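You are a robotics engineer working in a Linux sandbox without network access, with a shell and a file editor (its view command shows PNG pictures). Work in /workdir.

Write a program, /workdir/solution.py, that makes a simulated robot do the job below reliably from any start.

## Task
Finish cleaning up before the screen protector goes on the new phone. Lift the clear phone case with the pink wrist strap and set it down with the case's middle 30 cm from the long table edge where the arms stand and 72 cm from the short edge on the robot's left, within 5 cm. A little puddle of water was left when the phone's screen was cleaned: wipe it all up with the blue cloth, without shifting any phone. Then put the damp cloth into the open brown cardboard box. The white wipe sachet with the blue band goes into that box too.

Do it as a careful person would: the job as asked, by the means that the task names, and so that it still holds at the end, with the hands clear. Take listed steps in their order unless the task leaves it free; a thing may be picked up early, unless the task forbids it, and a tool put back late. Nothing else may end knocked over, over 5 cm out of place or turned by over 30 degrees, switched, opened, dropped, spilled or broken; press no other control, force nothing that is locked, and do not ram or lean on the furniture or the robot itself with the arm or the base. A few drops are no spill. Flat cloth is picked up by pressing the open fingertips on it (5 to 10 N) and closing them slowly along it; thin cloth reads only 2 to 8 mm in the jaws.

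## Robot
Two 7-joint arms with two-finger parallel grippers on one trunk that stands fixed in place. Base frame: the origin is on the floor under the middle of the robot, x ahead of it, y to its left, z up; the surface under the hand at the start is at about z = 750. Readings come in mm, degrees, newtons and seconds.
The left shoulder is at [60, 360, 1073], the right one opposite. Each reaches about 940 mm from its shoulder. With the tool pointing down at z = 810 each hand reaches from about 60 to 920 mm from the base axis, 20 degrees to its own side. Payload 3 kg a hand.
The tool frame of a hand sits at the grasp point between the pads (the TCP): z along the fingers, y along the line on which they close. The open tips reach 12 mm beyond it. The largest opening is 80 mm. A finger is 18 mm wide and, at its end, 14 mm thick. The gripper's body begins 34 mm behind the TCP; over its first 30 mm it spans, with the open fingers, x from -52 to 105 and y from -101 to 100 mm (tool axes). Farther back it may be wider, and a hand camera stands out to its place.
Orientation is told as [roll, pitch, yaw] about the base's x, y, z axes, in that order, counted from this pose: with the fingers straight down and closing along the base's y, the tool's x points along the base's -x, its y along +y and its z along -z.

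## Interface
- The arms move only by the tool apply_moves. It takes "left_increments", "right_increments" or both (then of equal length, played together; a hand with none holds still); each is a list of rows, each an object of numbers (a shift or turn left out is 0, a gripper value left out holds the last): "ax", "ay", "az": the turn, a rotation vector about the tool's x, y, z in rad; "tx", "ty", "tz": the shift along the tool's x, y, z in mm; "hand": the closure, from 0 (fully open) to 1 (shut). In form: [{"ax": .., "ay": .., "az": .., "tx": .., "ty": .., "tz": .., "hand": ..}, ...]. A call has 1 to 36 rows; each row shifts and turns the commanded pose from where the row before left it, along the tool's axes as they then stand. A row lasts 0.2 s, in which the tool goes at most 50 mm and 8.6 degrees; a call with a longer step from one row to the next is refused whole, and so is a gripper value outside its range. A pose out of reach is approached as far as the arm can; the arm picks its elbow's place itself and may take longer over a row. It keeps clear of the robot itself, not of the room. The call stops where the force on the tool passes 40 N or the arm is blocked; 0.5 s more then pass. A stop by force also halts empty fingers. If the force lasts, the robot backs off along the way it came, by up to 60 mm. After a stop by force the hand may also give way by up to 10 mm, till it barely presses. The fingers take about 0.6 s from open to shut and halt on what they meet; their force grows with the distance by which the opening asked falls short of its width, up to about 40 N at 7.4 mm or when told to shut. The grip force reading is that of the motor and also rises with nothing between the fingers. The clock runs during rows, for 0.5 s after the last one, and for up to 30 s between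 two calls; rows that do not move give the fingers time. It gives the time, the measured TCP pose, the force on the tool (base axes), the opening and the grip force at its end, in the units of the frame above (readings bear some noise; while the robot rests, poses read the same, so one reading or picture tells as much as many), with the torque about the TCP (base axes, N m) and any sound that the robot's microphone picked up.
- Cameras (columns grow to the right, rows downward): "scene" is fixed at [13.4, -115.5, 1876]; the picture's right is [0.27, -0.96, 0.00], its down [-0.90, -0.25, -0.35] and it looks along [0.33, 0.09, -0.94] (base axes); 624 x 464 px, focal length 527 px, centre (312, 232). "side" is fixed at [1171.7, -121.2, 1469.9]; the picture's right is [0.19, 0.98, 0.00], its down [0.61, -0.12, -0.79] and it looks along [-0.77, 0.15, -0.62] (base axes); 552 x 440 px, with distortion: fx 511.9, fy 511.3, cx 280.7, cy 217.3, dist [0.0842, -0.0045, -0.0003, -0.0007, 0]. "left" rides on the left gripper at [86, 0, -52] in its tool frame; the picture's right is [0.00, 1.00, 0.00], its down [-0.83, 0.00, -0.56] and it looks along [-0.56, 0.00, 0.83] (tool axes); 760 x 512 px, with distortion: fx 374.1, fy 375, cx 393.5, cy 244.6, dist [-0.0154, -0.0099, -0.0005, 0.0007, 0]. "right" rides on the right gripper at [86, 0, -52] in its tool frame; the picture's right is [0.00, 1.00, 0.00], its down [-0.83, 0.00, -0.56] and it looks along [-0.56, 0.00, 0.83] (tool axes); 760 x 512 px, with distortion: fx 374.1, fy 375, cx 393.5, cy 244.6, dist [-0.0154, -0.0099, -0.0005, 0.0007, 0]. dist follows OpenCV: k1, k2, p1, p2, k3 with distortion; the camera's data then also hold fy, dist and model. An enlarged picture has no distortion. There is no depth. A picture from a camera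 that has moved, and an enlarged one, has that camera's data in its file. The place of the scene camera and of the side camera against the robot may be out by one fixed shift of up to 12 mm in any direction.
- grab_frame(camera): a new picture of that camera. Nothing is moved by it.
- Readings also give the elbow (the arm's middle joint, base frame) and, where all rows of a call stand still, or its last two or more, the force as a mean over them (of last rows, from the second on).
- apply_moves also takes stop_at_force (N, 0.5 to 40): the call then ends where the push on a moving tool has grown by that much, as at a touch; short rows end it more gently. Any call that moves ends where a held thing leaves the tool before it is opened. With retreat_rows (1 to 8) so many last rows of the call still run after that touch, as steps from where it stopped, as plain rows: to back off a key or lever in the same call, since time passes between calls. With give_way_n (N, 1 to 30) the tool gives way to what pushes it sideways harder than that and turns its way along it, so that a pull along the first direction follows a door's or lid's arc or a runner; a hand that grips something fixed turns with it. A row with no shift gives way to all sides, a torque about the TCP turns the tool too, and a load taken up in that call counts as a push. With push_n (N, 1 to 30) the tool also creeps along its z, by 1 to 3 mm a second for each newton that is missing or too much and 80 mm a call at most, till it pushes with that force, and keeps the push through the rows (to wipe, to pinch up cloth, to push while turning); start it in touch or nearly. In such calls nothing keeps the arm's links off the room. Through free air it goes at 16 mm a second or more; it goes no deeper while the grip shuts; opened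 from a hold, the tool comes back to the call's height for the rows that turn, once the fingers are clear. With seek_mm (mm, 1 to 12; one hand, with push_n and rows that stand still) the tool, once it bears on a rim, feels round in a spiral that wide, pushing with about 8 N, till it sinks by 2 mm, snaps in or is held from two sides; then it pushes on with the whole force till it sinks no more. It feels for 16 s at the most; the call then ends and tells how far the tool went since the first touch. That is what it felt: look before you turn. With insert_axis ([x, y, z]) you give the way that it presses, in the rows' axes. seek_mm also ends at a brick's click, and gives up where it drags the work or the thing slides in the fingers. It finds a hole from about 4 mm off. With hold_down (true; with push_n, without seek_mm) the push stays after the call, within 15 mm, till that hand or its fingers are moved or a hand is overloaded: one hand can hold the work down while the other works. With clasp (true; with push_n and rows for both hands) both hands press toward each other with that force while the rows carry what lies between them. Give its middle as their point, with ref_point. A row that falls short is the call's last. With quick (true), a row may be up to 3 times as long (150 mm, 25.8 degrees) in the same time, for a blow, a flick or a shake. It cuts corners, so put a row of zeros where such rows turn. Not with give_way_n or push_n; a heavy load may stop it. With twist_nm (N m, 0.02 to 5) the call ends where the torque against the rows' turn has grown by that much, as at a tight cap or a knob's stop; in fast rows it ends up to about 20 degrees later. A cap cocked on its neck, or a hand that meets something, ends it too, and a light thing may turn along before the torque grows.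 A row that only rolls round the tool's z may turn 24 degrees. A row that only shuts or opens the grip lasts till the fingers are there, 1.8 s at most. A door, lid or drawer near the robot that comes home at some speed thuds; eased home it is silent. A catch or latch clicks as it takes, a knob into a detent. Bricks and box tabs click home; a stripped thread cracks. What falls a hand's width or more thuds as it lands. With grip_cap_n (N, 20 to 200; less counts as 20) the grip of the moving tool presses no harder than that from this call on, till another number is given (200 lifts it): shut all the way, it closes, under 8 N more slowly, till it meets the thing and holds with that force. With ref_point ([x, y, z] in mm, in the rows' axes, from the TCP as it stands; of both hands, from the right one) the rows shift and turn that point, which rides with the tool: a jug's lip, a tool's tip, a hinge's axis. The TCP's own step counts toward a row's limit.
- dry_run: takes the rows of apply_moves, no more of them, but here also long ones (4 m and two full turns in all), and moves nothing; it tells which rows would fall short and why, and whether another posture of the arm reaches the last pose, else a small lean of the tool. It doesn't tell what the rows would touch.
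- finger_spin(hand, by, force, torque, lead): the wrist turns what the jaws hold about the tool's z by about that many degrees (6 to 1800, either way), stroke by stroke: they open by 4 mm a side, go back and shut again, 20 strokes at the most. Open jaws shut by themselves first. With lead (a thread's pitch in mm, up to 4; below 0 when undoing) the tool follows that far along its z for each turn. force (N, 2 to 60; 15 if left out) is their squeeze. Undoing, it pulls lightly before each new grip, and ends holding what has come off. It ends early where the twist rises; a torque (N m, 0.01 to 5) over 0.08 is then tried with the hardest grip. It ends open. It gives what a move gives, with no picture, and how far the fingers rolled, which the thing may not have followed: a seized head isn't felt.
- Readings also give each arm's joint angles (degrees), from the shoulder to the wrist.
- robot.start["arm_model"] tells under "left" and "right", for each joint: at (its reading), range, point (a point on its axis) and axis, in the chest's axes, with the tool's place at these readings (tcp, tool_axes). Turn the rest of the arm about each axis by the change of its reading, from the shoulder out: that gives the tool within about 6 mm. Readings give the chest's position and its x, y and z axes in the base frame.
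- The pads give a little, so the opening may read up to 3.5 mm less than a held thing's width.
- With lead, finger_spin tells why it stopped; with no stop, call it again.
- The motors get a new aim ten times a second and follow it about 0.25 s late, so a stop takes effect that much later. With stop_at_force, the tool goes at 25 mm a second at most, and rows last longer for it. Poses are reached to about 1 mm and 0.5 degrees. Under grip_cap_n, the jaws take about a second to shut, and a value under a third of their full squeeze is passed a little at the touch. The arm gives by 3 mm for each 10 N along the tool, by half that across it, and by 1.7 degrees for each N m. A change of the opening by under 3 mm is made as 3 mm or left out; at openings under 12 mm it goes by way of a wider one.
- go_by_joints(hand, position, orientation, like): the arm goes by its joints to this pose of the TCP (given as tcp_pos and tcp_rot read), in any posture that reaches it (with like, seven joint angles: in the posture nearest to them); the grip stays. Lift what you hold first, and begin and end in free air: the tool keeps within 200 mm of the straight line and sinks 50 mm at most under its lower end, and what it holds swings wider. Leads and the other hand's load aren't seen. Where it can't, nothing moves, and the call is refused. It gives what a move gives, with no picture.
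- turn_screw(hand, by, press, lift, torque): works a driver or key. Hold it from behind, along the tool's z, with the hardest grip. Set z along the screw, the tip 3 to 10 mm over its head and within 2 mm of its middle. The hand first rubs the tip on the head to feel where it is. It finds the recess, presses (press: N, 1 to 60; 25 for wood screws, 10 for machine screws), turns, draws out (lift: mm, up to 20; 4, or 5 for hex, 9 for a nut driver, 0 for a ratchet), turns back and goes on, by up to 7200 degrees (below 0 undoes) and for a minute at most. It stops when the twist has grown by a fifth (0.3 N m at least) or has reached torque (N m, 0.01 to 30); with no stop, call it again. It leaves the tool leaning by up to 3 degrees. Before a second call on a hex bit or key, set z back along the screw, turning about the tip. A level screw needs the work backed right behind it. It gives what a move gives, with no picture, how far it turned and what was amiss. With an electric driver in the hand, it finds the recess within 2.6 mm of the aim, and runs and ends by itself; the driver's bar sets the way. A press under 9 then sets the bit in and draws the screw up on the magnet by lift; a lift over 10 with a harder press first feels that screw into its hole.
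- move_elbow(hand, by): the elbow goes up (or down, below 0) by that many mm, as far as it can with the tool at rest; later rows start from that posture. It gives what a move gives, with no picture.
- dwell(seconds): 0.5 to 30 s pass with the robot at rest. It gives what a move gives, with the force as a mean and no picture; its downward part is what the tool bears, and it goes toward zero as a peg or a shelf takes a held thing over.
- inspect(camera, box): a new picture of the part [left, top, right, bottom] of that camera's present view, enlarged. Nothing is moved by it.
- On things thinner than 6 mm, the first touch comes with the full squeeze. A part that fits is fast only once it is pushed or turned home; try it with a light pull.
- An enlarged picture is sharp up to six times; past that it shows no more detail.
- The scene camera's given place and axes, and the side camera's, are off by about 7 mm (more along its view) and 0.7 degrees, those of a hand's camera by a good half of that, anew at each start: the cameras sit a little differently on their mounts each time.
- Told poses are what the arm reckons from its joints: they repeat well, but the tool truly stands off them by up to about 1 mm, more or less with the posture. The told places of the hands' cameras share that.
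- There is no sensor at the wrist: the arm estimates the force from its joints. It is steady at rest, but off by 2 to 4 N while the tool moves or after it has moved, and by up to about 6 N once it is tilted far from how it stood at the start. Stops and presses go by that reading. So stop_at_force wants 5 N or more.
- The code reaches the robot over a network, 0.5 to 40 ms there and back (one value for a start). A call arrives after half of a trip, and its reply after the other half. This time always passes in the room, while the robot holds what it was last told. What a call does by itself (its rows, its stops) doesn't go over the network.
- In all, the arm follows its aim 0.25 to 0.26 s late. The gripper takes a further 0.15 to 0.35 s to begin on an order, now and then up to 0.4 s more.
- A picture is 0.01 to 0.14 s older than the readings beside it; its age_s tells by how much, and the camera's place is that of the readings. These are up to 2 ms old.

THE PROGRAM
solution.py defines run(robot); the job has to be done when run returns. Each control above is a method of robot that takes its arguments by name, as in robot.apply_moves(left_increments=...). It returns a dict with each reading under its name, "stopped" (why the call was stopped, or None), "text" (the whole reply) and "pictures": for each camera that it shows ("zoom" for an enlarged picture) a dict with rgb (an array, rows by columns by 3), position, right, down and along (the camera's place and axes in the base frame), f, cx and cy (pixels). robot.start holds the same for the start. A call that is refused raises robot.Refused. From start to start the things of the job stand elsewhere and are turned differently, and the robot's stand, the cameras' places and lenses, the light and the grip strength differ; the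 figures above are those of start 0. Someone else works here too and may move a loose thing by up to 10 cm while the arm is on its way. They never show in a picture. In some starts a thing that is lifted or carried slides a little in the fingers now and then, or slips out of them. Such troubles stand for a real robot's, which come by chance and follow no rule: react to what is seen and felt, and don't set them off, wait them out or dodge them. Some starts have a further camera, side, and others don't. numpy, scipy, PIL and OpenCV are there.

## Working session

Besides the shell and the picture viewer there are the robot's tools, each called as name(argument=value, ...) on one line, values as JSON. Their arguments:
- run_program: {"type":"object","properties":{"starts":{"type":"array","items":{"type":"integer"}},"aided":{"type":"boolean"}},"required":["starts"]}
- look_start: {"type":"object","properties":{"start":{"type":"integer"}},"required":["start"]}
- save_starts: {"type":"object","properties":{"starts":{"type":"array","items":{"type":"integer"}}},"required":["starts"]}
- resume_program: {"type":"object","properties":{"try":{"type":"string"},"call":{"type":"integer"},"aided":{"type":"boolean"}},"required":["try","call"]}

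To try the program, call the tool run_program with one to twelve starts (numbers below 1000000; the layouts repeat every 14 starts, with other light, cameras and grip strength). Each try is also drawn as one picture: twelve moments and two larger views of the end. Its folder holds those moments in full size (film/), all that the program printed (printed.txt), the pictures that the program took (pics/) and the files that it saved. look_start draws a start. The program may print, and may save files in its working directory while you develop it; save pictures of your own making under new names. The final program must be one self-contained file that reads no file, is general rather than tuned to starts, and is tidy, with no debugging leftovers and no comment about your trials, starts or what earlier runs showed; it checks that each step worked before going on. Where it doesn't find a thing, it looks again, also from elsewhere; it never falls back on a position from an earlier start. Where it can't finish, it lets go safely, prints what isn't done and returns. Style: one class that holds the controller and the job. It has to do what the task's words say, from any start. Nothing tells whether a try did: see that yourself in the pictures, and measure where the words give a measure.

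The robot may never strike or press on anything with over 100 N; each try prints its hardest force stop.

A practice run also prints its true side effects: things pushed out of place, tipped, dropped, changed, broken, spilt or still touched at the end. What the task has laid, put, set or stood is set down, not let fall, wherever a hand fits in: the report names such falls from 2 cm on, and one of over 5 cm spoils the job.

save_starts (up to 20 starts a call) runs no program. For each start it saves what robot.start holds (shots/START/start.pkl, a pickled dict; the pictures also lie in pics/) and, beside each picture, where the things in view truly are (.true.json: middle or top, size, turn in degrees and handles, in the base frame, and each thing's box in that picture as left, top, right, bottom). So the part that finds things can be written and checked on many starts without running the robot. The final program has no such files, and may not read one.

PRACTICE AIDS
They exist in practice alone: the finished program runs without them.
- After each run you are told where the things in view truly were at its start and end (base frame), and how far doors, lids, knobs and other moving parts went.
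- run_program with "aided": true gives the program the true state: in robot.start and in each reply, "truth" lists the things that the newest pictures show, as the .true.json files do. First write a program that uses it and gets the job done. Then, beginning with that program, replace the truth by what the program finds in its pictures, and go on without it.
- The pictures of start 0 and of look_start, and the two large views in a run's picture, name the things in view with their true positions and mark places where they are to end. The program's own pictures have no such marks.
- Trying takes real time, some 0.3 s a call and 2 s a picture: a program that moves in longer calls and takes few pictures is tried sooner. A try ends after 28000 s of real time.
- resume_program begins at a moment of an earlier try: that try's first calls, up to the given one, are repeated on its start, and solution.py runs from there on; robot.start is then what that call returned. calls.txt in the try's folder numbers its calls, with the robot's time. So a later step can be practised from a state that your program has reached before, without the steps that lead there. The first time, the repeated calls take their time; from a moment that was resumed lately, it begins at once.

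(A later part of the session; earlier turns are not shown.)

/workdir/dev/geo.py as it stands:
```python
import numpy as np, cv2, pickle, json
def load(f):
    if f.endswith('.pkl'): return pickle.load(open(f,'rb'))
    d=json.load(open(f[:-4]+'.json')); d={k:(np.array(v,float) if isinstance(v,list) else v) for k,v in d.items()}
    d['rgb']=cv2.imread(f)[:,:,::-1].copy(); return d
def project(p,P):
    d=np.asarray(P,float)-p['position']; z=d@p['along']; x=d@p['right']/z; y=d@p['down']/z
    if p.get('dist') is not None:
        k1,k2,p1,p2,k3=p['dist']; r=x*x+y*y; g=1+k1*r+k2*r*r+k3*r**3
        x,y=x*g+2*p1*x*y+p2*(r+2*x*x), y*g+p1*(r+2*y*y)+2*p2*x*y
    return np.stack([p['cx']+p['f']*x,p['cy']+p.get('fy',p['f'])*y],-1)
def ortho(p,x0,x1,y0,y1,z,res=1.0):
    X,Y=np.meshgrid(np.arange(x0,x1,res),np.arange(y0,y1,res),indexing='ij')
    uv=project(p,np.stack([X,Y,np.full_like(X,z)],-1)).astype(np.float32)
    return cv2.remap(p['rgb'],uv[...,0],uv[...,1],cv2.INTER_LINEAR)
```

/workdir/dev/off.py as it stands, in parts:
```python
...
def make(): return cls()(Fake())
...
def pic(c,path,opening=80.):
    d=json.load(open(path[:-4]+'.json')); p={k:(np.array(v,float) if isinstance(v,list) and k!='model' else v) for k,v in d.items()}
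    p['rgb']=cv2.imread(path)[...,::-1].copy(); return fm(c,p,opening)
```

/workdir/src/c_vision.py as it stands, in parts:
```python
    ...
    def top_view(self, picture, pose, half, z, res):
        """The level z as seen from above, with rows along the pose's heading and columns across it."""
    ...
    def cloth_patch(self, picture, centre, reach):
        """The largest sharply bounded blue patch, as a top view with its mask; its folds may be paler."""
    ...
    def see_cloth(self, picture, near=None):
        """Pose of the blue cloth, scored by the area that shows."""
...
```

```bash
cd /workdir; sed -n 1,300p src/d_job.py
```

```text
    # ------------------------------------------------------------------ keeping track of the things

    def see(self, name, picture, near=None):
        return getattr(self, "see_" + name)(picture, near)

    def survey(self, names):
        """Look over the whole work area, each time from somewhat different places."""
        shift = self.spin(137.0 * self.surveys) @ (40.0 * min(self.surveys, 1), 0.0)
        self.surveys += 1
        pictures = [self.look(hand, place + shift, distance, tilt) for hand, place, distance, tilt in self.SURVEY]
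        if self.table is None:
            self.table = self.see_table(pictures)
        if self.table is None:
            raise LookupError("the table's edges were not found")
        box = self.see_box(pictures)
        if box is None and self.box is None:
            raise LookupError("the box was not found")
        if box is not None and (self.box is None or self.gap(box, self.box) > 20):
            turn = 0.0 if self.box is None else 180 * round((self.box[2] - box[2]) / 180)
            self.box = box + (0, 0, turn)
            self.measure_box()
        self.clutter = self.see_clutter(pictures, self.to_base(self.table, (300, -500)), (320, 520))
        for name in names:
            best = 0.0
            for picture in pictures:
                found = self.see(name, picture) if best < self.SURE[name] else None
                if found and found[0] > best:
                    best, self.places[name] = found

    def get_bearings(self):
        if self.box is None:
            self.survey(("case", "phone", "cloth", "sachet"))

    def measure_box(self):
        """Look into the box, note its pose and give a top view of its opening."""
        for _ in range(2):
            aim = self.box
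            picture = self.look_at(self.nearest_hand(aim), aim, 430.0)
            seen = self.see_box([picture], aim)
            self.box = aim if seen is None else seen
            if self.gap(self.box, aim) < 15:
                break
        view = self.top_view(picture, self.box, self.BOX_RIM + 25, self.RIM, 1.0)
        view["rgb"] = cv2.GaussianBlur(view["rgb"], (0, 0), 1.2)
        if "sachet" not in self.taken:
            self.box_without_sachet = view
        return view

    def sight(self, name, distance):
        """Look at a thing's last place and note where it lies now; give the picture if it shows there."""
        hand = self.nearest_hand(self.places[name])
        picture = self.look_at(hand, self.places[name], distance)
        found = self.see(name, picture, self.places[name])
        if found is None:
            return None
        self.places[name] = found[1]
        if hand not in self.camera_errors and name != "cloth" and distance < 350:
            picture = self.calibrate(hand, name, picture, distance)
        return picture

    def calibrate(self, hand, name, first, distance):
        """Learn how the camera sits shifted on its mount by seeing the same thing with the hand turned."""
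        pose = self.places[name]
        views = [self.viewpoint(pose, distance, 0.0, self.yaw(hand) + turn) for turn in (90, -90, 60, -60)]
        views = [view for view in views if self.reaches(hand, *view)]
        if not views:
            return first
        yaw = min(views[:2], key=lambda view: abs(self.wrist_turn(hand, *view[:2])[0]))[1]
        second = self.look(hand, pose, distance, 0.0, yaw)
        found = self.see(name, second, pose)
        if found is None:
            return first
        effects = [np.column_stack([picture["right"][:2], picture["down"][:2]]) for picture in (first, second)]
        error = np.linalg.solve(effects[0] - effects[1], pose[:2] - found[1][:2])
        self.places[name] = found[1]
        if np.linalg.norm(error) > 16:
            return second
        self.camera_errors[hand] = error
        self.places[name][:2] -= effects[1] @ error
        return self.prepare(second, hand)

    def find(self, name):
        """Pose of a thing and a close picture of it; if it has gone, look from higher up and all round."""
        for tries_left in (2, 1, 0):
            if name in self.places:
                picture = self.sight(name, 290.0) or (self.sight(name, 480.0) and self.sight(name, 290.0))
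                if picture:
                    return self.places[name], picture
                del self.places[name]
            if tries_left:
                self.survey((name,))
        raise LookupError("the %s was not found" % name)

    def hover(self, hand, name, target, yaw, opening, limit, pitch=0.0):
        """Come to rest over a thing and make sure that it has not been moved meanwhile."""
        self.approach = opening
        self.travel(hand, target, yaw, pitch, opening)
        known = self.places[name]
        found = self.see(name, self.grab(hand), known)
        if found and self.gap(found[1], known) > limit + 3 * self.mishaps:
            self.places[name] = found[1]
            raise RuntimeError("the %s has been moved" % name)
        return found and found[1]

    # ------------------------------------------------------------------ the case

    def case_spots(self, goal):
        """For each heading, what it costs to lay the case at the goal or at a stop on the way there."""
        close = self.lattice(*[np.arange(-21, 22, 7)] * 2).reshape(-1, 2)
        close = close[np.linalg.norm(close, axis=-1) < 23]
        stops = self.to_base(self.table, self.lattice(np.arange(60, 460, 15), np.arange(-800, -150, 15)))
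        spots = np.vstack([goal + close, stops.reshape(-1, 2)])
        is_stop = np.arange(len(spots)) >= len(close)
        distance = np.linalg.norm(spots - goal, axis=-1)
        body = self.lattice(np.linspace(-1, 1, 7) * self.CASE[0], np.linspace(-1, 1, 5) * self.CASE[1])
        strap = self.lattice(self.CASE[0] + np.linspace(0.2, 1, 5) * self.STRAP_LENGTH, (-40, 0, 40))
        shape = np.vstack([body.reshape(-1, 2), strap.reshape(-1, 2)])
        costs = {}
        for heading in range(-180, 180, 10):
            points = spots[:, None] + shape @ self.spin(heading).T
            room = np.min([self.from_box(self.at_height(points, self.TABLE)), self.on_table(points),
                           self.from_things(points, but=("case",)) - 15], axis=(0, 2))
            costs[heading] = (np.where(is_stop, 1000 + 0.5 * distance, 3 * distance)
                              + 4 * np.maximum(40 - room, 0) + 60 * np.maximum(8 - room, 0)
                              + 600 * self.cluttered(self.clutter, points))
        return spots, is_stop, costs

    def plan_case(self, pose, picture, goal):
        """Choose the hand, the hold on a long wall, the pose to lay the case in and the way there.

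        Where the hand that can take the case does not reach the goal, it is laid within the other's reach.
        """
        spots, is_stop, costs = self.case_spots(goal)
        clutter = self.see_clutter([picture], pose, (140, 140))
        plans = []
        for hand, hold, flip in itertools.product(self.SHOULDER, np.array(self.CASE_HOLDS), (0, 180)):
            start = self.at_height(self.to_base(pose, hold), self.ON_TABLE)
            if not self.fits(hand, start, pose[2] + flip):
                continue
            stroke = self.lattice((-9, 0, 9), np.sign(hold[1]) * np.arange(15, 31, 3)).reshape(-1, 2)
            finger = self.to_base(pose, hold + stroke)
            effort = (2000 * self.cluttered(clutter, finger) + 2000 * (self.from_things(finger, ("case",)).min() < 3)
                      + abs(hold[0] - 25))
            options = []
            for heading, cost in costs.items():
                yaw = heading + flip
                ways = self.at_height(spots, 0)[:, None] + self.glide((0, 0, heading), hold)
                ends = ways[:, -1]
                relayed = (self.reaches(self.other_hand(hand), ends, yaw)
                           | self.reaches(self.other_hand(hand), ends, yaw + 180))
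                usable = self.reaches(hand, ways, yaw).all(-1) & (relayed | ~is_stop)
                turn = sum(self.wrist_turn(hand, ends, yaw)) - sum(self.wrist_turn(hand, start, pose[2] + flip))
                total = np.where(usable, cost + effort + 0.3 * np.abs(turn), np.inf)
                for index in np.argsort(total)[:8]:
                    if np.isfinite(total[index]) and self.hand_clearance(ways[index], yaw).min() > self.BOX_MARGIN:
                        options.append((total[index], hand, hold, flip, np.array([*spots[index], heading])))
                        break
            plans += sorted(options, key=lambda option: option[0])[:9:4]
        if not plans:
            raise LookupError("no hand can take the case where it lies")
        plans.sort(key=lambda plan: plan[0])
        for _, hand, hold, flip, target in plans + plans[:1]:
            carry = self.plan_carry(hand, pose, hold, flip, target)
            lift = [((*self.to_base(pose, hold), z), pose[2] + flip, 0.0) for z in (self.ON_TABLE, self.CASE_CARRY)]
            descent = [(point, target[2] + flip, 0.0) for point in self.glide(target, hold)[1:]]
            if self.can_follow(hand, lift + carry + descent):
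                break
        return hand, hold, flip, target, carry

    def glide(self, target, hold):
        """TCP positions of the slant on which the case comes down to that pose."""
        return np.array([(*self.to_base(target, hold + (back, 0)), z) for back, z in self.CASE_GLIDE])

    def pick_case(self, hand, pose, hold, flip):
        """Pinch one long wall, with one finger inside the case and one outside."""
        point = self.to_base(pose, hold)
        self.hover(hand, "case", (*point, self.TABLE + 85), pose[2] + flip, 32.0, 12)
        self.case_laid = False
        self.move(hand, (*point, self.ON_TABLE + 28), pose[2] + flip, step=20.0)
        if self.touch_down(hand, self.ON_TABLE) > self.ON_TABLE + 8 + 5 * self.mishaps:
            raise RuntimeError("a finger came down on the case's wall")
        self.play(hand, self.shift_rows(hand, (0, 0, 2), 2))
        self.play(hand, [{"hand": closure} for closure in (0.7, 0.8, 0.9, 1.0)] + [{}], grip_cap_n=200)
        self.take(hand, "case", 0.15, 4.0)
        self.rise(hand, self.position(hand)[2] + 30, 10.0)
        self.rise(hand, self.CASE_CARRY, 25.0)

    def plan_carry(self, hand, pose, hold, flip, target):
        """Way points that keep the hanging strap off the box, and the case well over the table beside it."""
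        above = np.array([*self.to_base(target, (self.CASE_GLIDE[0][0], 0)), target[2]])
        first, last = (sum(self.wrist_turn(hand, self.to_base(end, hold), end[2] + flip)) for end in (pose, above))
        route = np.array([pose[:2], *self.round_box(pose[:2], above[:2], 115.0), above[:2]])
        lengths = np.cumsum([0, *np.linalg.norm(np.diff(route, axis=0), axis=-1)])
        stations = np.linspace(0, lengths[-1], int(lengths[-1] / 65) + 2)
        points = np.column_stack([np.interp(stations, lengths, values) for values in route.T])
        shifts = np.arange(-70, 71, 5)
        ways = [(0.0, first, [])]

        def cheapest_to(yaw):
            return min(((total + (yaw - before) ** 2, way) for total, before, way in ways), key=lambda item: item[0])

        for point, course in zip(points[1:], self.bearing(points[2:] - points[:-2])):
            middles, longer = self.to_base((*point, course), np.outer(shifts, (0, 1))), []
            risk = (np.maximum(125 - self.on_table(middles), 0) ** 2 + 10 * np.abs(shifts)
                    + np.maximum(125 - self.outside(self.box, self.BOX_RIM, middles), 0) ** 2)
            for yaw in np.arange(min(first, last) - 60, max(first, last) + 60, 5):
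                positions = self.at_height(middles + self.spin(yaw - flip) @ hold, self.CASE_CARRY)
                strap = self.outside(self.box, self.BOX_RIM, middles + self.spin(yaw - flip) @ (self.CASE[0], 0))
                unwound = np.isclose(sum(self.wrist_turn(hand, positions, yaw)), yaw)
                usable = unwound & self.reaches(hand, positions, yaw)
                cost = risk + 10 * np.maximum(72 - strap, 0) ** 2 + 1e6 * ~usable
                total, way = cheapest_to(yaw)
                longer.append((total + cost.min(), yaw, way + [(positions[cost.argmin()], yaw, 0.0)]))
            ways = longer
        return cheapest_to(last)[1] + [(self.glide(target, hold)[0], last, 0.0)]

    def lay_case(self, hand, hold, flip, target):
        """Glide the case down backward, so that the strap trails out flat and does not prop it up."""
        glide = self.glide(target, hold)
        for tries_left in (2, 1, 0):
            for point in glide[1:]:
                self.move(hand, point, target[2] + flip, step=10.0)
            if self.touch_down(hand, self.ON_TABLE - 1, force=8) < self.ON_TABLE + 8 or not tries_left:
                break
            self.rise(hand, self.CASE_CARRY - 50, 15.0)
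            self.move(hand, glide[0], step=15.0)
        self.play(hand, self.shift_rows(hand, (0, 0, 1.2), 2))
        self.places["case"] = target
        self.case_laid = True
        self.let_go(hand, 28.0)

    def move_case(self, tolerance=GOAL_TOLERANCE):
        goal = self.to_base(self.table, self.GOAL_FROM_EDGES)
        for _ in range(4):
            pose, picture = self.find("case")
            if self.case_laid and self.gap(pose, goal) < tolerance:
                return
            hand, hold, flip, target, way = self.plan_case(pose, picture, goal)
            self.pick_case(hand, pose, hold, flip)
            self.follow(hand, way, 28.0)
            self.lay_case(hand, hold, flip, target)
        raise LookupError("the case cannot be brought to its place")

    # ------------------------------------------------------------------ the cloth and the puddle

    def cloth_pinches(self, pose, picture):
        """Plans for a pinch near the cloth's middle with both fingertips on it and on the same level."""
        view = self.cloth_patch(picture, pose, (160, 160))
        if view is None:
            raise RuntimeError("the cloth does not show clearly")
        cloth = {"mask": view["mask"], "origin": view["points"][0, 0]}
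        shifts = self.lattice(*[np.arange(-60, 61, 10)] * 2).reshape(-1, 2)
        places = self.at_height(pose[:2] + shifts, self.ON_TABLE)
        stroke = self.lattice((-9, 9), np.linspace(-54, 54, 9)).reshape(-1, 2)
        for hand, turn in itertools.product(self.SHOULDER, range(0, 360, 15)):
            yaw = pose[2] + turn
            points = places[:, None, :2] + stroke @ self.spin(yaw).T
            room = self.from_things(points, but=("cloth",))
            level = (room.min(-1) > 5) | (room.max(-1) < -5)
            cost = (np.linalg.norm(shifts, axis=-1) + 150 * (1 - self.cluttered(cloth, points))
                    + abs(self.wrap(turn, 90)) + 0.1 * np.abs(self.wrist_turn(hand, places, yaw)[0])
                    + 40 * (hand != self.nearest_hand(pose)) + self.crampedness(hand, places))
            usable = level & (self.on_table(points).min(-1) > 0) & self.fits(hand, places, yaw)
            if usable.any():
                best = np.where(usable, cost, np.inf).argmin()
                yield cost[best], hand, [(places[best], yaw, 0.0)]

    def pick_cloth(self):
        """Press the open fingertips on the cloth and close them slowly along it."""
        hand, way = self.workable(self.cloth_pinches(*self.find("cloth")))
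        if hand is None:
            raise LookupError("no hand can take the cloth where it lies")
        point, yaw = way[0][0][:2], way[0][1]
        self.hover(hand, "cloth", (*point, self.TABLE + 110), yaw, 80.0, 30)
        self.move(hand, (*point, self.ON_TABLE + 22), yaw, step=20.0)
        self.touch_down(hand, self.ON_TABLE)
        self.press(hand, 4.0 + self.mishaps)
        for _ in range(3):
            closures = np.arange(1.0, 1 - self.opening(hand) / 80, -0.065)[::-1]
            if not self.play(hand, [{"hand": closure} for closure in closures] + [{"hand": 1.0}], grip_cap_n=200):
                break
        self.take(hand, "cloth", 1.2 if self.mishaps < 2 else 0.3, 25.0)
        self.rise(hand, self.TABLE + 110, 15.0)
        return hand

    def screen_view(self, hand, picture):
        phone = self.places["phone"]
        corners = self.at_height(self.to_base(phone, self.corners(np.add(self.PHONE, 8))), self.SCREEN)
        return self.see_water(self.enlarge(hand, picture, corners), phone)

    def check_screen(self, hand, wet, views):
        """Look at the phone past the held cloth, note its pose and tell which of the wet cells still show.

        Water keeps its place on the screen from view to view, while reflections do not.
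        """
        outward = np.sign(self.SHOULDER[hand][1])
        seen = 0
        for ahead, aside, z in ((-20, 150, 190), (-70, -110, 260), (-90, 190, 280), (-20, 100, 400)):
            phone = self.places["phone"]
```

```bash
cd /workdir; sed -n 300,562p src/d_job.py
```

```text
            phone = self.places["phone"]
            self.travel(hand, (phone[0] + ahead, phone[1] + outward * aside, self.TABLE + z), 0.0)
            picture = self.grab(hand)
            found = self.see_phone(picture, phone)
            if found:
                self.places["phone"] = found[1]
                view = self.screen_view(hand, picture)
                seen += view["hidden"][wet].mean() < 0.1
                suspect = view["mask"] | (view["hidden"] & self.water["mask"])
                wet = suspect & (cv2.dilate(wet.astype(np.uint8), self.disc(11)) > 0)
            if seen >= views or not wet.any():
                break
        if not seen and wet.any():
            raise RuntimeError("the phone's screen does not show")
        return wet

    def plan_sweep(self, hand, water, spacing):
        """The yaw and the way of a wipe in lanes along the screen, from a dry place on.

        The lanes cover the water as far as the box leaves room for the hand.
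        """
        phone = self.places["phone"]
        limit = np.subtract(self.PHONE, (18, 9))
        low, high = (np.clip(end, -limit, limit) for end in (water.min(0) - (14, 2), water.max(0) + (14, 2)))
        raster = self.lattice(np.linspace(low[0], high[0], 21),
                              np.linspace(low[1], high[1], int((high[1] - low[1]) / spacing) + 2))
        raster = self.at_height(self.to_base(phone, raster), self.SCREEN + self.TIP)
        for axis in (0, 1):
            if self.from_box(raster.take(0, axis)).mean() < self.from_box(raster.take(-1, axis)).mean():
                raster = np.flip(raster, axis)
        drops = self.to_base(phone, water[::len(water) // 400 + 1])
        options = []
        for yaw in phone[2] + np.arange(0, 360, 15):
            room = self.fits(hand, raster, yaw, margin=6.0)
            missed = np.linalg.norm(drops[:, None] - raster[room][:, :2], axis=-1).min(-1, initial=200) - spacing / 2
            cost = (5 * np.mean(np.maximum(missed, 0) ** 2) - 30 * room.mean()
                    + 0.1 * abs(self.wrap(yaw - phone[2], 180)) + 0.01 * abs(self.wrist_turn(hand, phone, yaw)[0]))
            options.append((cost, yaw, room))
        _, yaw, room = min(options, key=lambda option: option[0])
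        lanes = [lane[free][[0, -1]] for lane, free in zip(raster.swapaxes(0, 1), room.T) if free.any()]
        if not lanes:
            raise LookupError("the box leaves no room to wipe")
        return yaw, np.vstack([lanes[len(lanes) // 2][0]] + [lane[::(-1) ** count] for count, lane in enumerate(lanes)])

    def sweep(self, hand, wet, spacing):
        """Wipe to and fro, so lightly that the phone stays where it is."""
        yaw, way = self.plan_sweep(hand, self.water["grid"][wet], spacing)
        self.travel(hand, way[0] + (0, 0, 70), yaw)
        self.move(hand, way[0] + (0, 0, 20), yaw, step=12.0)
        self.touch_down(hand, way[0][2])
        rows = self.shift_rows(hand, (0, 0, 0.5), 1)
        for leg in np.diff(way, axis=0):
            rows += self.shift_rows(hand, leg, 7.0)
        if self.play(hand, rows):
            raise RuntimeError("the wiping was stopped")
        self.rise(hand, self.TABLE + 110, 15.0)

    def wipe_phone(self):
        if self.water is None:
            phone, picture = self.find("phone")
            self.water = self.screen_view(self.nearest_hand(phone), picture)
            if self.water["mask"].mean() < 0.05:
                self.water["mask"][:] = True
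        hand = self.pick_cloth()
        wet = self.check_screen(hand, self.water["mask"], 1) | self.water["mask"]
        for spacing in (12.0, 9.0, 7.0):
            self.sweep(hand, wet, spacing)
            wet = self.check_screen(hand, np.ones_like(wet), 3)
            if not wet.any():
                return
        if cv2.erode(wet.astype(np.uint8), self.disc(11)).any():
            raise LookupError("water is left on the phone")

    # ------------------------------------------------------------------ the sachet

    def sachet_grips(self, hand, places, heading, clutter, margin):
        """What each of the four grips across the sachet costs at each of these places."""
        level = self.at_height(places, self.ON_TABLE)
        costs = []
        for turn in (0, 90, 180, 270):
            yaw = heading + turn
            spread = np.outer((-1, 1), self.SACHET[turn % 180 == 0] + np.array([13, 17, 22])).ravel()
            tips = places[:, None] + self.lattice((-9, 9), spread).reshape(-1, 2) @ self.spin(yaw).T
            room = np.minimum(self.hand_clearance(level, yaw), self.hand_clearance(level, yaw, self.SEAT_ANGLE))
            usable = (self.reaches(hand, level, yaw) & self.reaches(hand, level, yaw, self.SEAT_ANGLE)
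                      & (room > margin) & (self.on_table(tips).min(-1) > 0)
                      & (self.from_things(tips, but=("sachet",)).min(-1) > 3))
            cost = (300 * self.cluttered(clutter, tips) + 0.2 * np.abs(self.wrist_turn(hand, level, yaw)[0])
                    + np.maximum(40 - room, 0) + 100 * (hand != self.nearest_hand(places.mean(0)))
                    + self.crampedness(hand, places))
            costs.append(np.where(usable, cost, np.inf))
        return np.array(costs)

    def sachet_pinches(self, pose, clutter):
        """Plans for a grip on the sachet where it lies."""
        level = (*pose[:2], self.ON_TABLE)
        for hand in self.SHOULDER:
            costs = self.sachet_grips(hand, pose[None, :2], pose[2], clutter, self.BOX_MARGIN)[:, 0]
            for cost, yaw in zip(costs, pose[2] + np.arange(0, 360, 90)):
                if np.isfinite(cost):
                    lifted = (*pose[:2], self.CARRY["sachet"])
                    yield cost, hand, [(level, yaw, 0.0), (level, yaw, self.SEAT_ANGLE), (lifted, yaw, 0.0)]

    def sachet_drags(self, pose, clutter):
        """Plans for the shortest slide to a place with room for a grip."""
        shifts = self.lattice(*[np.arange(-150, 151, 10.0)] * 2).reshape(-1, 2)
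        way = pose[:2] + shifts[:, None] * np.linspace(0, 1, 8)[:, None]
        room = np.min([self.from_box(self.at_height(way, self.TABLE)), self.on_table(way),
                       self.from_things(way, but=("sachet",))], axis=0)
        costs = (np.min([self.sachet_grips(hand, way[:, -1], pose[2], clutter, self.BOX_MARGIN + 14)
                         for hand in self.SHOULDER], axis=(0, 1))
                 + np.linalg.norm(shifts, axis=-1) + 5 * np.maximum(50 - room, 0).mean(-1))
        costs[(room.min(-1) < np.minimum(room[:, 0] - 2, 38)) | (np.linalg.norm(shifts, axis=-1) < 25)] = np.inf
        if not np.isfinite(costs.min()):
            return
        shift = self.at_height(shifts[costs.argmin()], 0)
        for hand, yaw in itertools.product(self.SHOULDER, range(-180, 180, 10)):
            stances = []
            for pitch, lead in itertools.product((0, -8, -16, -22), (0, 9)):
                contact = self.at_height(pose[:2], self.TABLE + 3) + lead * shift / np.linalg.norm(shift)
                position = contact - self.axes(yaw, pitch) @ (9 * (pitch < 0), 0, self.TIP)
                ends = position + np.outer((0, 0.5, 1), shift)
                clearance = self.hand_clearance(ends, yaw, pitch).min()
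                if clearance > -8 and self.reaches(hand, ends, yaw, pitch).all():
                    cost = (0.5 * lead - 0.2 * pitch - min(clearance, self.BOX_MARGIN)
                            + 4 * (hand != self.nearest_hand(pose))
                            + 0.02 * abs(self.wrist_turn(hand, position, yaw)[0]))
                    stances.append((cost, hand, [(ends[0], yaw, pitch), (ends[-1], yaw, pitch)]))
            yield from sorted(stances, key=lambda stance: stance[0])[:1]

    def drag_sachet(self, hand, way):
        """Slide the sachet out into the open under the shut fingertips."""
        (position, yaw, pitch), shift = way[0], way[1][0] - way[0][0]
        self.travel(hand, (*position[:2], self.OVER_BOX), yaw, pitch, 30.0)
        self.hover(hand, "sachet", position + (0, 0, 25), yaw, 30.0, 10, pitch)
        self.move(hand, position + (0, 0, 7), yaw, pitch, step=6.0, opening=0.0)
        self.touch_down(hand, position[2], 0.5)
        self.play(hand, self.shift_rows(hand, (0, 0, -4.5), 1.0) + self.shift_rows(hand, shift * 1.08, 5.0))
        self.play(hand, self.shift_rows(hand, (0, 0, 30), 10.0))
        self.places["sachet"] = self.places["sachet"] + shift

    def pinch_sachet(self, hand, pose, turn):
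        """Take the sachet by two edges and roll the pads onto them, which seats it deeper in the jaws."""
        width = 2 * self.SACHET[turn % 180 == 0]
        seen = self.hover(hand, "sachet", (*pose[:2], self.ON_TABLE + 26), pose[2] + turn, width + 14, 8)
        if seen is None:
            raise RuntimeError("the sachet is no longer under the hand")
        yaw = pose[2] + turn + self.wrap(seen[2] - pose[2], 90)
        raised = 11.0 * (self.from_things(pose[:2], but=("sachet",)) < 0)
        self.move(hand, (*(seen[:2] + pose[:2]) / 2, self.ON_TABLE + 7 + raised), yaw, step=7.0)
        self.touch_down(hand, self.ON_TABLE, 0.5)
        self.play(hand, [{"hand": 1.0}, {}, {}], grip_cap_n=20)
        self.take(hand, "sachet", width - 5, width + 4)
        roll = [{"ay": np.radians(self.SEAT_ANGLE / 8), "tz": -0.2}] * 8
        if self.play(hand, roll, ref_point=[-9, 0, self.TIP]):
            raise RuntimeError("the sachet could not be seated")
        self.rise(hand, self.position(hand)[2] + 15, 5.0)
        self.move(hand, (*pose[:2], self.CARRY["sachet"]), yaw, step=22.0)

    def pick_sachet(self):
        for _ in range(3):
            pose, picture = self.find("sachet")
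            clutter = self.see_clutter([picture], pose, (200, 200))
            hand, way = self.workable(self.sachet_pinches(pose, clutter))
            if hand:
                self.pinch_sachet(hand, pose, round(way[0][1] - pose[2]))
                return hand
            hand, way = self.workable(self.sachet_drags(pose, clutter))
            if hand is None:
                break
            self.drag_sachet(hand, way)
        raise LookupError("the sachet cannot be brought into the open")

    # ------------------------------------------------------------------ the box

    def shows_in_box(self, name):
        """Whether the box holds a blue patch clear of its rim (the cloth) or a new pale one (the sachet)."""
        view = self.measure_box()
        inside = (np.abs(view["grid"]) < self.BOX_RIM - 3).all(-1)
        if name == "cloth":
            red, _, blue = cv2.split(view["rgb"])
            tint = (blue - red) / (blue + red + 20)
            labels, _ = ndimage.label((tint > np.median(tint[inside]) + 0.24) & view["free"])
            patches = [labels == label for label in np.unique(labels[inside]) if label]
            cloth = max(patches, key=lambda patch: patch[inside].sum(), default=labels < 0)
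            return cloth.sum() > 500 and inside[cloth].mean() > 0.97
        gain = np.log((view["rgb"].min(-1) + 15) / (self.box_without_sachet["rgb"].min(-1) + 15))
        paler = (gain > max(np.median(gain[inside]), 0) + 0.28) & inside & view["free"]
        labels, _ = ndimage.label(cv2.morphologyEx(paler.astype(np.uint8), cv2.MORPH_OPEN, self.disc(9)))
        return any(450 < area < 2200 for area in np.bincount(labels.ravel())[1:])

    def has_fallen_in(self, name):
        """Whether a thing that got away has ended in the box; a sight of it on the table counts first."""
        seen = name in self.places and self.sight(name, 420.0) is not None
        if seen and self.outside(self.box, self.BOX_RIM, self.places[name][:2]) > 0:
            return False
        return self.shows_in_box(name) or (seen and name == "sachet")

    def hover_over_box(self, hand):
        """Bring the load in just over the rim, and see with the other hand that the box is still there."""
        name = self.grips[hand]["name"]
        over = self.at_height(self.box[:2], self.CARRY[name])
        yaws = self.box[2] + np.arange(0, 360, 180 if name == "cloth" else 30)
        yaws = [yaw for yaw in yaws if self.reaches(hand, over, yaw)]
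        if not yaws:
            raise LookupError("the %s hand does not reach the box" % hand)
        present = self.wrist_turn(hand, self.position(hand), self.yaw(hand))[0]
        yaw = min(yaws, key=lambda yaw: abs(self.wrist_turn(hand, over, yaw)[0] - 0.7 * present))
        self.travel(hand, over, yaw)
        seen = self.see_box([self.grab(self.other_hand(hand))], self.box)
        if seen is not None and self.gap(seen, self.box) > 36 + 12 * self.mishaps:
            self.box = seen
            raise RuntimeError("the box has been moved")
        if name == "cloth":
            self.move(hand, (*over[:2], self.RIM + 25), step=25.0)

    def lower_into_box(self, hand):
        """Let go as deep in the box as the fingers reach; the hand itself is wider than the opening."""
        self.hover_over_box(hand)
        self.sink(hand, self.RELEASE, 5.0, 10)
        if self.position(hand)[2] > self.RIM:
            raise RuntimeError("the fingers met something over the box")
        self.places[self.grips[hand]["name"]] = self.box.copy()
        self.let_go(hand, 70.0)

    def put_away(self, name, pick):
        hand = next((hand for hand, grip in self.grips.items() if grip["name"] == name), None)
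        if hand or name not in self.taken or not self.has_fallen_in(name):
            self.lower_into_box(hand or pick())
            if not self.shows_in_box(name):
                raise RuntimeError("the %s does not show inside the box" % name)
        self.places.pop(name, None)

    # ------------------------------------------------------------------ the job

    def attempt(self, step):
        """Carry out a step, starting it afresh after each mishap; tell whether it worked."""
        self.mishaps = 0
        while self.mishaps < self.PATIENCE:
            try:
                self.get_bearings()
                step()
                return True
            except (RuntimeError, LookupError, self.robot.Refused) as trouble:
                print("Trouble:", trouble)
                self.mishaps += self.PATIENCE // 2 if isinstance(trouble, LookupError) else 1
                self.recover()
        return False

    def run(self):
        steps = (("moving the case", self.move_case),
                 ("wiping the phone", self.wipe_phone),
                 ("putting the cloth into the box", lambda: self.put_away("cloth", self.pick_cloth)),
                 ("putting the sachet into the box", lambda: self.put_away("sachet", self.pick_sachet)),
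                 ("moving the case", lambda: self.move_case(self.GOAL_TOLERANCE + 7)))
        done = {title: self.attempt(step) for title, step in steps}
        self.attempt(lambda: [self.park(hand) for hand in self.SHOULDER])
        undone = [title for title in done if not done[title]]
        print("Not done: " + ", ".join(undone) if undone else "All done.")


def run(robot):
    DeskCleanup(robot).run()
```

```bash
cd /workdir; sed -n 95,135p runs/028_start200/trace.txt | cut -c1-200; ls runs/028_start200/pics | head -60; cat dev/off.py; cat dev/t17.py; cat dev/trace.py
```

```text
000_left.json
000_left.png
000_right.json
000_right.png
000_scene.json
000_scene.png
000_side.json
000_side.png
003_left.json
003_left.png
006_left.json
006_left.png
010_right.json
010_right.png
012_right.json
012_right.png
015_right.json
015_right.png
019_left.json
019_left.png
022_left.json
022_left.png
027_left.json
027_left.png
054_right.json
054_right.png
057_right.json
057_right.png
062_left.json
062_left.png
063_zoom.json
063_zoom.png
066_left.json
066_left.png
070_left.json
070_left.png
078_left.json
078_left.png
082_left.json
082_left.png
089_left.json
089_left.png
094_left.json
094_left.png
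101_left.json
101_left.png
106_left.json
106_left.png
113_left.json
113_left.png
117_left.json
117_left.png
124_left.json
124_left.png
129_left.json
129_left.png
135_left.json
135_left.png
140_left.json
140_left.png
import sys, glob, json, pickle, time, numpy as np, cv2
sys.path.insert(0,'/workdir/dev')
from geo import load
from scipy.spatial.transform import Rotation as Rot
def cls():
    ns={}; exec(''.join(open(f).read() for f in sorted(glob.glob('/workdir/src/[a-z]_*.py'))),ns); return ns['DeskCleanup']
class Fake: start={'left_joint angles':[0]*7,'right_joint angles':[0]*7}; Refused=ValueError
def make(): return cls()(Fake())
def fm(c,p,opening=80.,ref=None):
    "finger mask from the camera's own pose"
    q=ref or p
    A=np.stack([q['right'],q['down'],q['along']],1); B=np.array([[0,1,0],[-.83,0,-.56],[-.56,0,.83]]).T
    U,_,V=np.linalg.svd(A@B.T); R=U@V; pos=q['position']-R@np.array([86,0,-52.])
    e=Rot.from_matrix(R@np.diag([-1.,1,-1])).as_euler('xyz',degrees=True)
    c.grips={}; c.state={'h_tcp_pos':pos,'h_tcp_rot':list(e),'h_opening':opening}
    return c.prepare(p,'h')
def data(s): 
    d=glob.glob(f'/workdir/runs/01[56]_start{s}')[0]; return d,json.load(open(d+'/truth.json'))
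def pic(c,path,opening=80.):
    d=json.load(open(path[:-4]+'.json')); p={k:(np.array(v,float) if isinstance(v,list) and k!='model' else v) for k,v in d.items()}
    p['rgb']=cv2.imread(path)[...,::-1].copy(); return fm(c,p,opening)
import sys; sys.path.insert(0,'dev')
from off import *
c=make()
# all wide pictures of several runs: where is a cloth reported, against the flat cloth's true place
import collections
for d in sys.argv[1:]:
    txt=open(d+'/printed.txt').read(); t=json.loads(txt.split('table ')[-1].split(' clock')[0]) if 'table ' in txt else None
    c.table=np.array(t)
    out=collections.Counter()
    for f in sorted(glob.glob(d+'/pics/*_left.png')+glob.glob(d+'/pics/*_right.png')):
        p=pic(c,f)
        if p['along'][2]>-0.93: continue
        r=c.see_cloth(p)
        if r: out[(int(round(r[1][0]/20)*20),int(round(r[1][1]/20)*20),int(r[0]*4/1000))]+=1
    print(d[5:],' '.join('%d,%d:%dk*%d'%(*k,v) for k,v in out.items()))


def _trace():
    import pickle, traceback
    log = open('trace.txt', 'w')
    def fmt(v):
        if isinstance(v, dict): return 'pic' if 'rgb' in v else '{}'
        if isinstance(v, np.ndarray) and v.dtype == bool: return '%.0fmm2' % (v.sum() / 4)
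        if isinstance(v, np.ndarray): return str(np.round(v, 1).tolist()) if v.size < 7 else 'n=%d' % len(v)
        if isinstance(v, (tuple, list)): return '(' + ','.join(map(fmt, v)) + ')' if len(v) < 7 else 'n=%d' % len(v)
        if isinstance(v, (float, np.floating)): return '%.1f' % v
        return 'fn' if callable(v) else str(v)
    count = [0]; tiles = []
    def wrapm(name, args):
        f = getattr(DeskCleanup, name)
        def g(self, *a, **k):
            try:
                r = f(self, *a, **k)
            except (RuntimeError, LookupError) as e:
                print('%.0f ! %s %r' % (self.state['clock'], name, e), {h: (self.position(h).tolist(), self.opening(h)) for h in self.SHOULDER} if name in ('take', 'touch_down', 'play', 'sink') else '', file=log, flush=True)
                if name == 'move': print('     at', fmt(self.position(a[0])), self.state[a[0] + '_tcp_rot'], 'aim', fmt(a[1:]), 'J', np.round(self.state[a[0] + '_joint angles']).astype(int).tolist(), self.state['text'][-200:] if 'reach' in str(e) else '', file=log)
                raise
            if name == 'play':
                if r and 'as much as' not in r: print('%.0f stop: %s' % (self.state['clock'], r[11:70]), self.opening(a[0]), self.state[a[0] + '_contact_force'], self.position(a[0])[2], file=log, flush=True)
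                return r
            extra = ' open %.1f' % self.opening(a[0]) if name == 'take' else ' err %s' % fmt(self.camera_errors.get(a[0])) if name == 'calibrate' else ' %s %s' % (fmt(self.places['phone']), '') if name == 'check_screen' else ''
            if name == 'plan_sweep': w = self.to_local(self.places['phone'], r[1][:, :2]); extra = ' ' + str(np.round(w).astype(int).tolist()).replace(' ', '')
            if name in ('touch_down', 'press'): extra = ' F%s z%.1f' % (fmt(np.array(self.state[a[0] + '_contact_force'])), self.position(a[0])[2])
            if name == 'can_follow' and r or name == 'move': return r
            if name in ('take', 'hover_over_box'): print('    J', np.round(self.state[a[0] + '_joint angles']).astype(int).tolist(), file=log)
            if name == 'plan_case': r0 = r; print('%.0f plan_case %s' % (self.state['clock'], fmt(r[:4])), file=log, flush=True); return r
            if name == 'workable': print('%.0f workable %s' % (self.state['clock'], (r[0], fmt(r[1][0]), fmt(r[1][-1])) if r[0] else None), file=log, flush=True); return r
            if name == 'see_box': extra = ' was ' + fmt(self.box)
            if name == 'hover_over_box': extra = ' ' + fmt(self.box)
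            print('%.0f %s%s -> %s%s' % (self.state['clock'], name, fmt(a[:args]) if args else '', fmt(r), extra), file=log, flush=True)
            return r
        setattr(DeskCleanup, name, g)
    for n, k in (('find', 1), ('calibrate', 1), ('plan_case', 0), ('touch_down', 0), ('take', 2), ('check_screen', 0), ('shows_in_box', 1), ('workable', 0), ('move', 0), ('has_fallen_in', 1), ('can_follow', 1), ('press', 0), ('see_box', 0), ('survey', 1), ('plan_sweep', 0), ('cloth_clings', 0), ('play', 0), ('hover_over_box', 0), ('hover', 2)): wrapm(n, k)
    def tile(view):
        im = np.clip(255 * (view['rgb'] / 255) ** 0.6, 0, 255).astype(np.uint8)[..., ::-1].copy()
        cv2.drawContours(im, cv2.findContours(view['mask'].astype(np.uint8), cv2.RETR_LIST, cv2.CHAIN_APPROX_NONE)[0], -1, (0, 0, 255), 1)
        return im
    water = DeskCleanup.see_water
    def sw(self, picture, phone):
        count[0] += 1; pickle.dump((picture, phone), open('water%d.pkl' % count[0], 'wb')); v = water(self, picture, phone); tiles.append(tile(v)); cv2.imwrite('screens.png', np.hstack(tiles)); return v
    DeskCleanup.see_water = sw
    mb = DeskCleanup.measure_box
    def m(self):
        p = mb(self); count[0] += 1; pickle.dump((p, self.box, self.table), open('box%d.pkl' % count[0], 'wb')); self.lastbox = p; return p
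    DeskCleanup.measure_box = m
    rn = DeskCleanup.run
    def run2(self):
        rn(self)
        if 'phone' in self.places:
            try:
                ph = self.places['phone']; p = self.look_at('left', ph, 290.0)
                p = self.enlarge('left', p, self.at_height(self.to_base(ph, self.corners(np.add(self.PHONE, 8))), self.SCREEN)); self.park('left')
                g = lambda v: np.clip(255 * (v['rgb'] / 255) ** 0.7, 0, 255).astype(np.uint8)[:250, :, ::-1]
                cv2.imwrite('final.png', np.hstack([g(self.top_view(p, ph, (90, 46), self.SCREEN, 0.72)), g(self.lastbox)]))
            except Exception: traceback.print_exc()
        print('table', fmt(self.table), 'clock', self.state['clock'])
    DeskCleanup.run = run2
_trace()
```

```bash
cd /workdir; sed -n 8,30p runs/028_start200/trace.txt | cut -c1-200; cat dev/mont.py; python3 dev/mont.py view/m1.png 2 0.8 runs/028_start200/pics/{066,070,078,082}_left.png
```

```text
54 touch_down -> 763.3 F[-0.2, 1.1, 1.1] z763.3
    J [9, 31, 4, 128, -6, 21, -24]
56 take(left,case) -> None open 1.0
78 touch_down -> 763.5 F[0.3, 0.6, 1.3] z763.5
99 calibrate(right) -> pic err [-3.0, 1.0]
99 find(case) -> ([506.0, -325.0, -160.0],pic)
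108 find(phone) -> ([402.0, 99.5, 0.6],pic)
110 find(cloth) -> ([345.5, 267.0, 3.6],pic)
110 workable ('left', '([345.5, 267.0, 762.0],273.6,0.0)', '([345.5, 267.0, 762.0],273.6,0.0)')
115 ! hover RuntimeError('the cloth has been moved') 
123 find(cloth) -> ([344.3, 265.5, 1.3],pic)
123 workable ('left', '([354.3, 265.5, 762.0],271.3,0.0)', '([354.3, 265.5, 762.0],271.3,0.0)')
129 ! hover RuntimeError('the cloth has been moved') 
136 find(cloth) -> ([344.6, 266.0, 3.0],pic)
136 workable ('left', '([354.6, 266.0, 762.0],273.0,0.0)', '([354.6, 266.0, 762.0],273.0,0.0)')
142 ! hover RuntimeError('the cloth has been moved') 
150 find(cloth) -> ([344.7, 266.4, 3.4],pic)
150 workable ('left', '([354.7, 266.4, 762.0],273.4,0.0)', '([354.7, 266.4, 762.0],273.4,0.0)')
155 ! hover RuntimeError('the cloth has been moved') 
162 find(cloth) -> ([344.5, 265.9, 3.2],pic)
162 workable ('left', '([354.5, 265.9, 762.0],273.2,0.0)', '([354.5, 265.9, 762.0],273.2,0.0)')
168 ! hover RuntimeError('the cloth has been moved') 
176 find(cloth) -> ([344.4, 265.6, 3.4],pic)
import sys, cv2, numpy as np
out, cols, scale = sys.argv[1], int(sys.argv[2]), float(sys.argv[3])
ims=[cv2.imread(f) for f in sys.argv[4:]]
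h=max(i.shape[0] for i in ims); w=max(i.shape[1] for i in ims)
o=[]
for f,i in zip(sys.argv[4:],ims):
    c=np.zeros((h,w,3),np.uint8); c[:i.shape[0],:i.shape[1]]=i
    c=cv2.resize(c,None,fx=scale,fy=scale,interpolation=cv2.INTER_AREA if scale<1 else cv2.INTER_CUBIC)
    p=f.split('/'); cv2.putText(c,(p[-2][-10:]+'/' if len(p)>1 else '')+p[-1][:-4],(4,14),0,0.45,(0,255,255),1); o.append(c)
while len(o)%cols: o.append(o[0]*0)
cv2.imwrite(out,np.vstack([np.hstack(o[i:i+cols]) for i in range(0,len(o),cols)]))
```

View /workdir/view/m1.png

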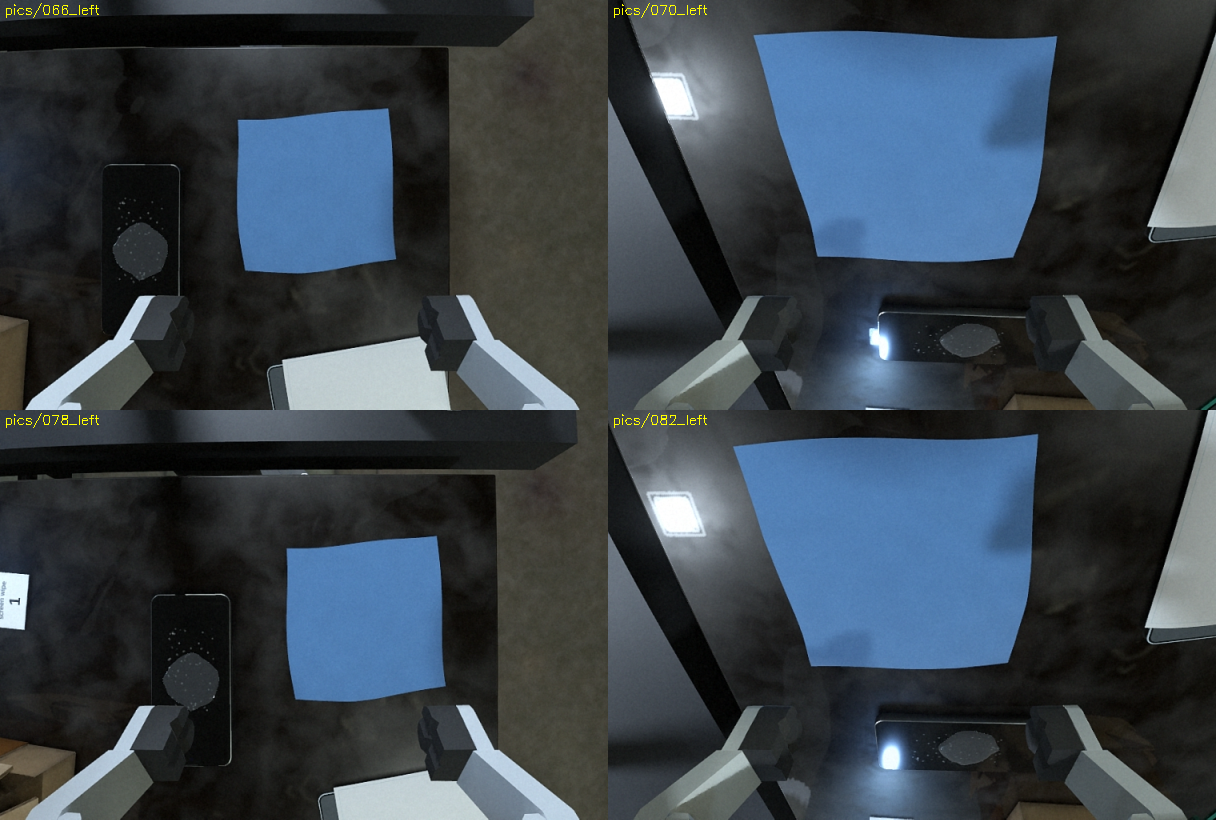

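```bash
cd /workdir; cat > dev/t18.py <<'E'
import sys; sys.path.insert(0,'dev')
from off import *
c=make()
f=sys.argv[1]; near=np.array([float(sys.argv[2]),float(sys.argv[3]),0])
p=pic(c,f)
v=c.cloth_patch(p,near,(220,220))
print(c.see_cloth(p,near))
im=np.clip(v['rgb'],0,255).astype(np.uint8)[...,::-1].copy()
cv2.drawContours(im, cv2.findContours(v['mask'].astype(np.uint8), cv2.RETR_LIST, cv2.CHAIN_APPROX_NONE)[0], -1, (0, 0, 255), 1)
cv2.imwrite('view/m1.png',cv2.resize(im,None,fx=3,fy=3))
E
python3 dev/t18.py runs/028_start200/pics/070_left.png 345 267
```

```text
(8571, array([332.13008984, 216.66748337,  -0.81845093]))
```

View /workdir/view/m1.png

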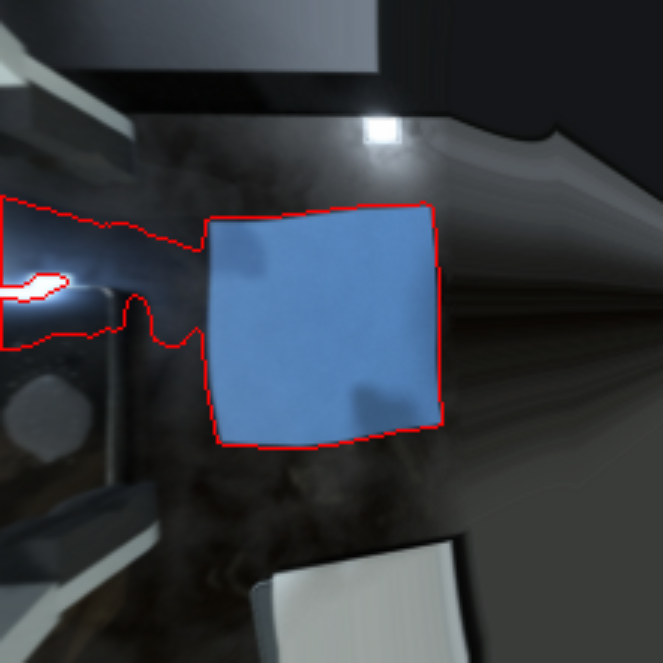

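```bash
cd /workdir; cut -c1-170 runs/027_start2/trace.txt | sed -n 12,50p; ls runs/027_start2/pics/*.png | sed 's/.*\///' | tr '\n' ' '
```

```text
68 ! move RuntimeError('the case slipped out of the fingers') 
     at [576.7, 174.6, 911.0] [0.1, 0.0, -43.3] aim ((577.3,175.5,915.0)) J [29, 48, 24, 75, -20, 62, 99] 
80 find(case) -> ([549.7, 237.6, -40.0],pic)
88 plan_case (right,[45.0, -39.5],0,[497.1, -371.4, -20.0])
94 hover(right,case) -> None
103 touch_down -> 768.1 F[0.2, -0.8, 1.6] z768.1
    J [32, 59, 20, 76, -23, 49, 99]
106 take(right,case) -> None open 0.9
131 touch_down -> 765.5 F[0.8, -1.5, 1.9] z765.5
144 calibrate(right) -> pic err [-0.5, -2.5]
144 find(case) -> ([501.6, -373.9, -20.0],pic)
153 find(phone) -> ([397.8, 50.2, -0.6],pic)
155 find(cloth) -> ([342.3, 218.2, 1.1],pic)
155 workable ('left', '([342.3, 218.2, 762.0],271.1,0.0)', '([342.3, 218.2, 762.0],271.1,0.0)')
162 hover(left,cloth) -> [342.5, 218.1, 1.3]
168 touch_down -> 763.7 F[-0.1, -0.3, 1.5] z763.7
174 stop: row 2 (left hand): the force on the tool passed its limit a 80.0 [-1.6, -0.4, 3.4] 763.5
181 press -> None F[-0.7, 0.1, 0.9] z763.6
    J [26, 15, -1, 167, -4, -2, -60]
207 take(left,cloth) -> None open 0.9
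209 ! play RuntimeError('the cloth slipped out of the fingers') {'left': ([342.5, 218.0, 859.5], 0.6), 'right': ([409.0, -630.1, 1169.1], 80.0)}
209 ! move RuntimeError('the cloth slipped out of the fingers') 
     at [342.5, 218.0, 859.5] [0.1, 0.0, -89.0] aim ((343.0,217.7,860.0)) J [23, -11, 4, 171, 2, 20, -64] 
230 see_box -> [537.0, -142.0, 5.5] was [535.0, -148.0, 5.0]
230 survey((cloth)) -> None
251 see_box -> [536.0, -139.0, 5.0] was [535.0, -148.0, 5.0]
251 survey((cloth)) -> None
262 ! find LookupError('the cloth was not found') 
272 see_box -> [536.0, -143.0, 5.5] was [535.0, -148.0, 5.0]
272 survey((cloth)) -> None
293 see_box -> [536.0, -138.0, 5.0] was [535.0, -148.0, 5.0]
293 survey((cloth)) -> None
302 ! find LookupError('the cloth was not found') 
309 see_box -> [537.0, -148.0, 5.5] was [535.0, -148.0, 5.0]
309 shows_in_box(cloth) -> False
309 has_fallen_in(cloth) -> False
326 see_box -> [536.0, -142.0, 6.0] was [537.0, -148.0, 5.5]
326 survey((cloth)) -> None
347 see_box -> [536.0, -143.0, 5.5] was [537.0, -148.0, 5.5]
000_left.png 000_right.png 000_scene.png 000_side.png 003_left.png 006_left.png 010_right.png 012_right.png 015_right.png 019_left.png 022_left.png 030_right.png 048_left.png 056_right.png 079_right.png 082_right.png 087_left.png 088_zoom.png 090_left.png 095_left.png 121_left.png 123_left.png 125_left.png 127_left.png 130_right.png 133_right.png 136_left.png 138_left.png 140_left.png 143_left.png 146_right.png 148_right.png 152_left.png 154_left.png 156_left.png 158_left.png 162_right.png 164_right.png 167_left.png 169_left.png 171_left.png 174_left.png 177_right.png 179_right.png 182_left.png 185_left.png 188_right.png 191_left.png 193_left.png 197_right.png 199_right.png 202_left.png 204_left.png 206_left.png 209_left.png 212_right.png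 214_right.png 217_left.png 219_left.png 223_right.png 226_left.png 228_left.png 232_right.png 234_right.png 237_left.png 239_left.png 241_left.png 243_left.png 247_right.png 249_right.png 252_left.png 254_left.png 257_right.png 265_left.png 274_right.png 283_right.png 285_right.png 290_left.png 291_zoom.png 
```

```bash
cd /workdir; cat > dev/t19.py <<'E'
import sys; sys.path.insert(0,'dev')
from off import *
c=make()
tiles=[]
for a in sys.argv[1:]:
    f,x,y=a.split(','); p=pic(c,'runs/'+f+'.png')
    v=c.top_view(p,(float(x),float(y),0),(130,130),753,2.0)
    rgb=cv2.GaussianBlur(v['rgb'],(0,0),1.0); tint=rgb[...,2]-rgb[...,0]
    im=np.clip(v['rgb'],0,255).astype(np.uint8)[...,::-1].copy()
    t=cv2.applyColorMap(np.clip(tint*2,0,255).astype(np.uint8),cv2.COLORMAP_JET)
    r=cv2.applyColorMap(np.clip(tint/(rgb[...,2]+rgb[...,0]+60)*700,0,255).astype(np.uint8),cv2.COLORMAP_JET)
    tiles.append(np.vstack([im,t,r]))
cv2.imwrite('view/m1.png',cv2.resize(np.hstack(tiles),None,fx=1.9,fy=1.9))
E
python3 dev/t19.py 027_start2/pics/121_left,342,218 027_start2/pics/123_left,342,218 027_start2/pics/125_left,342,218 028_start200/pics/070_left,345,230 028_start200/pics/066_left,345,130
```

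```text
(no output)
```

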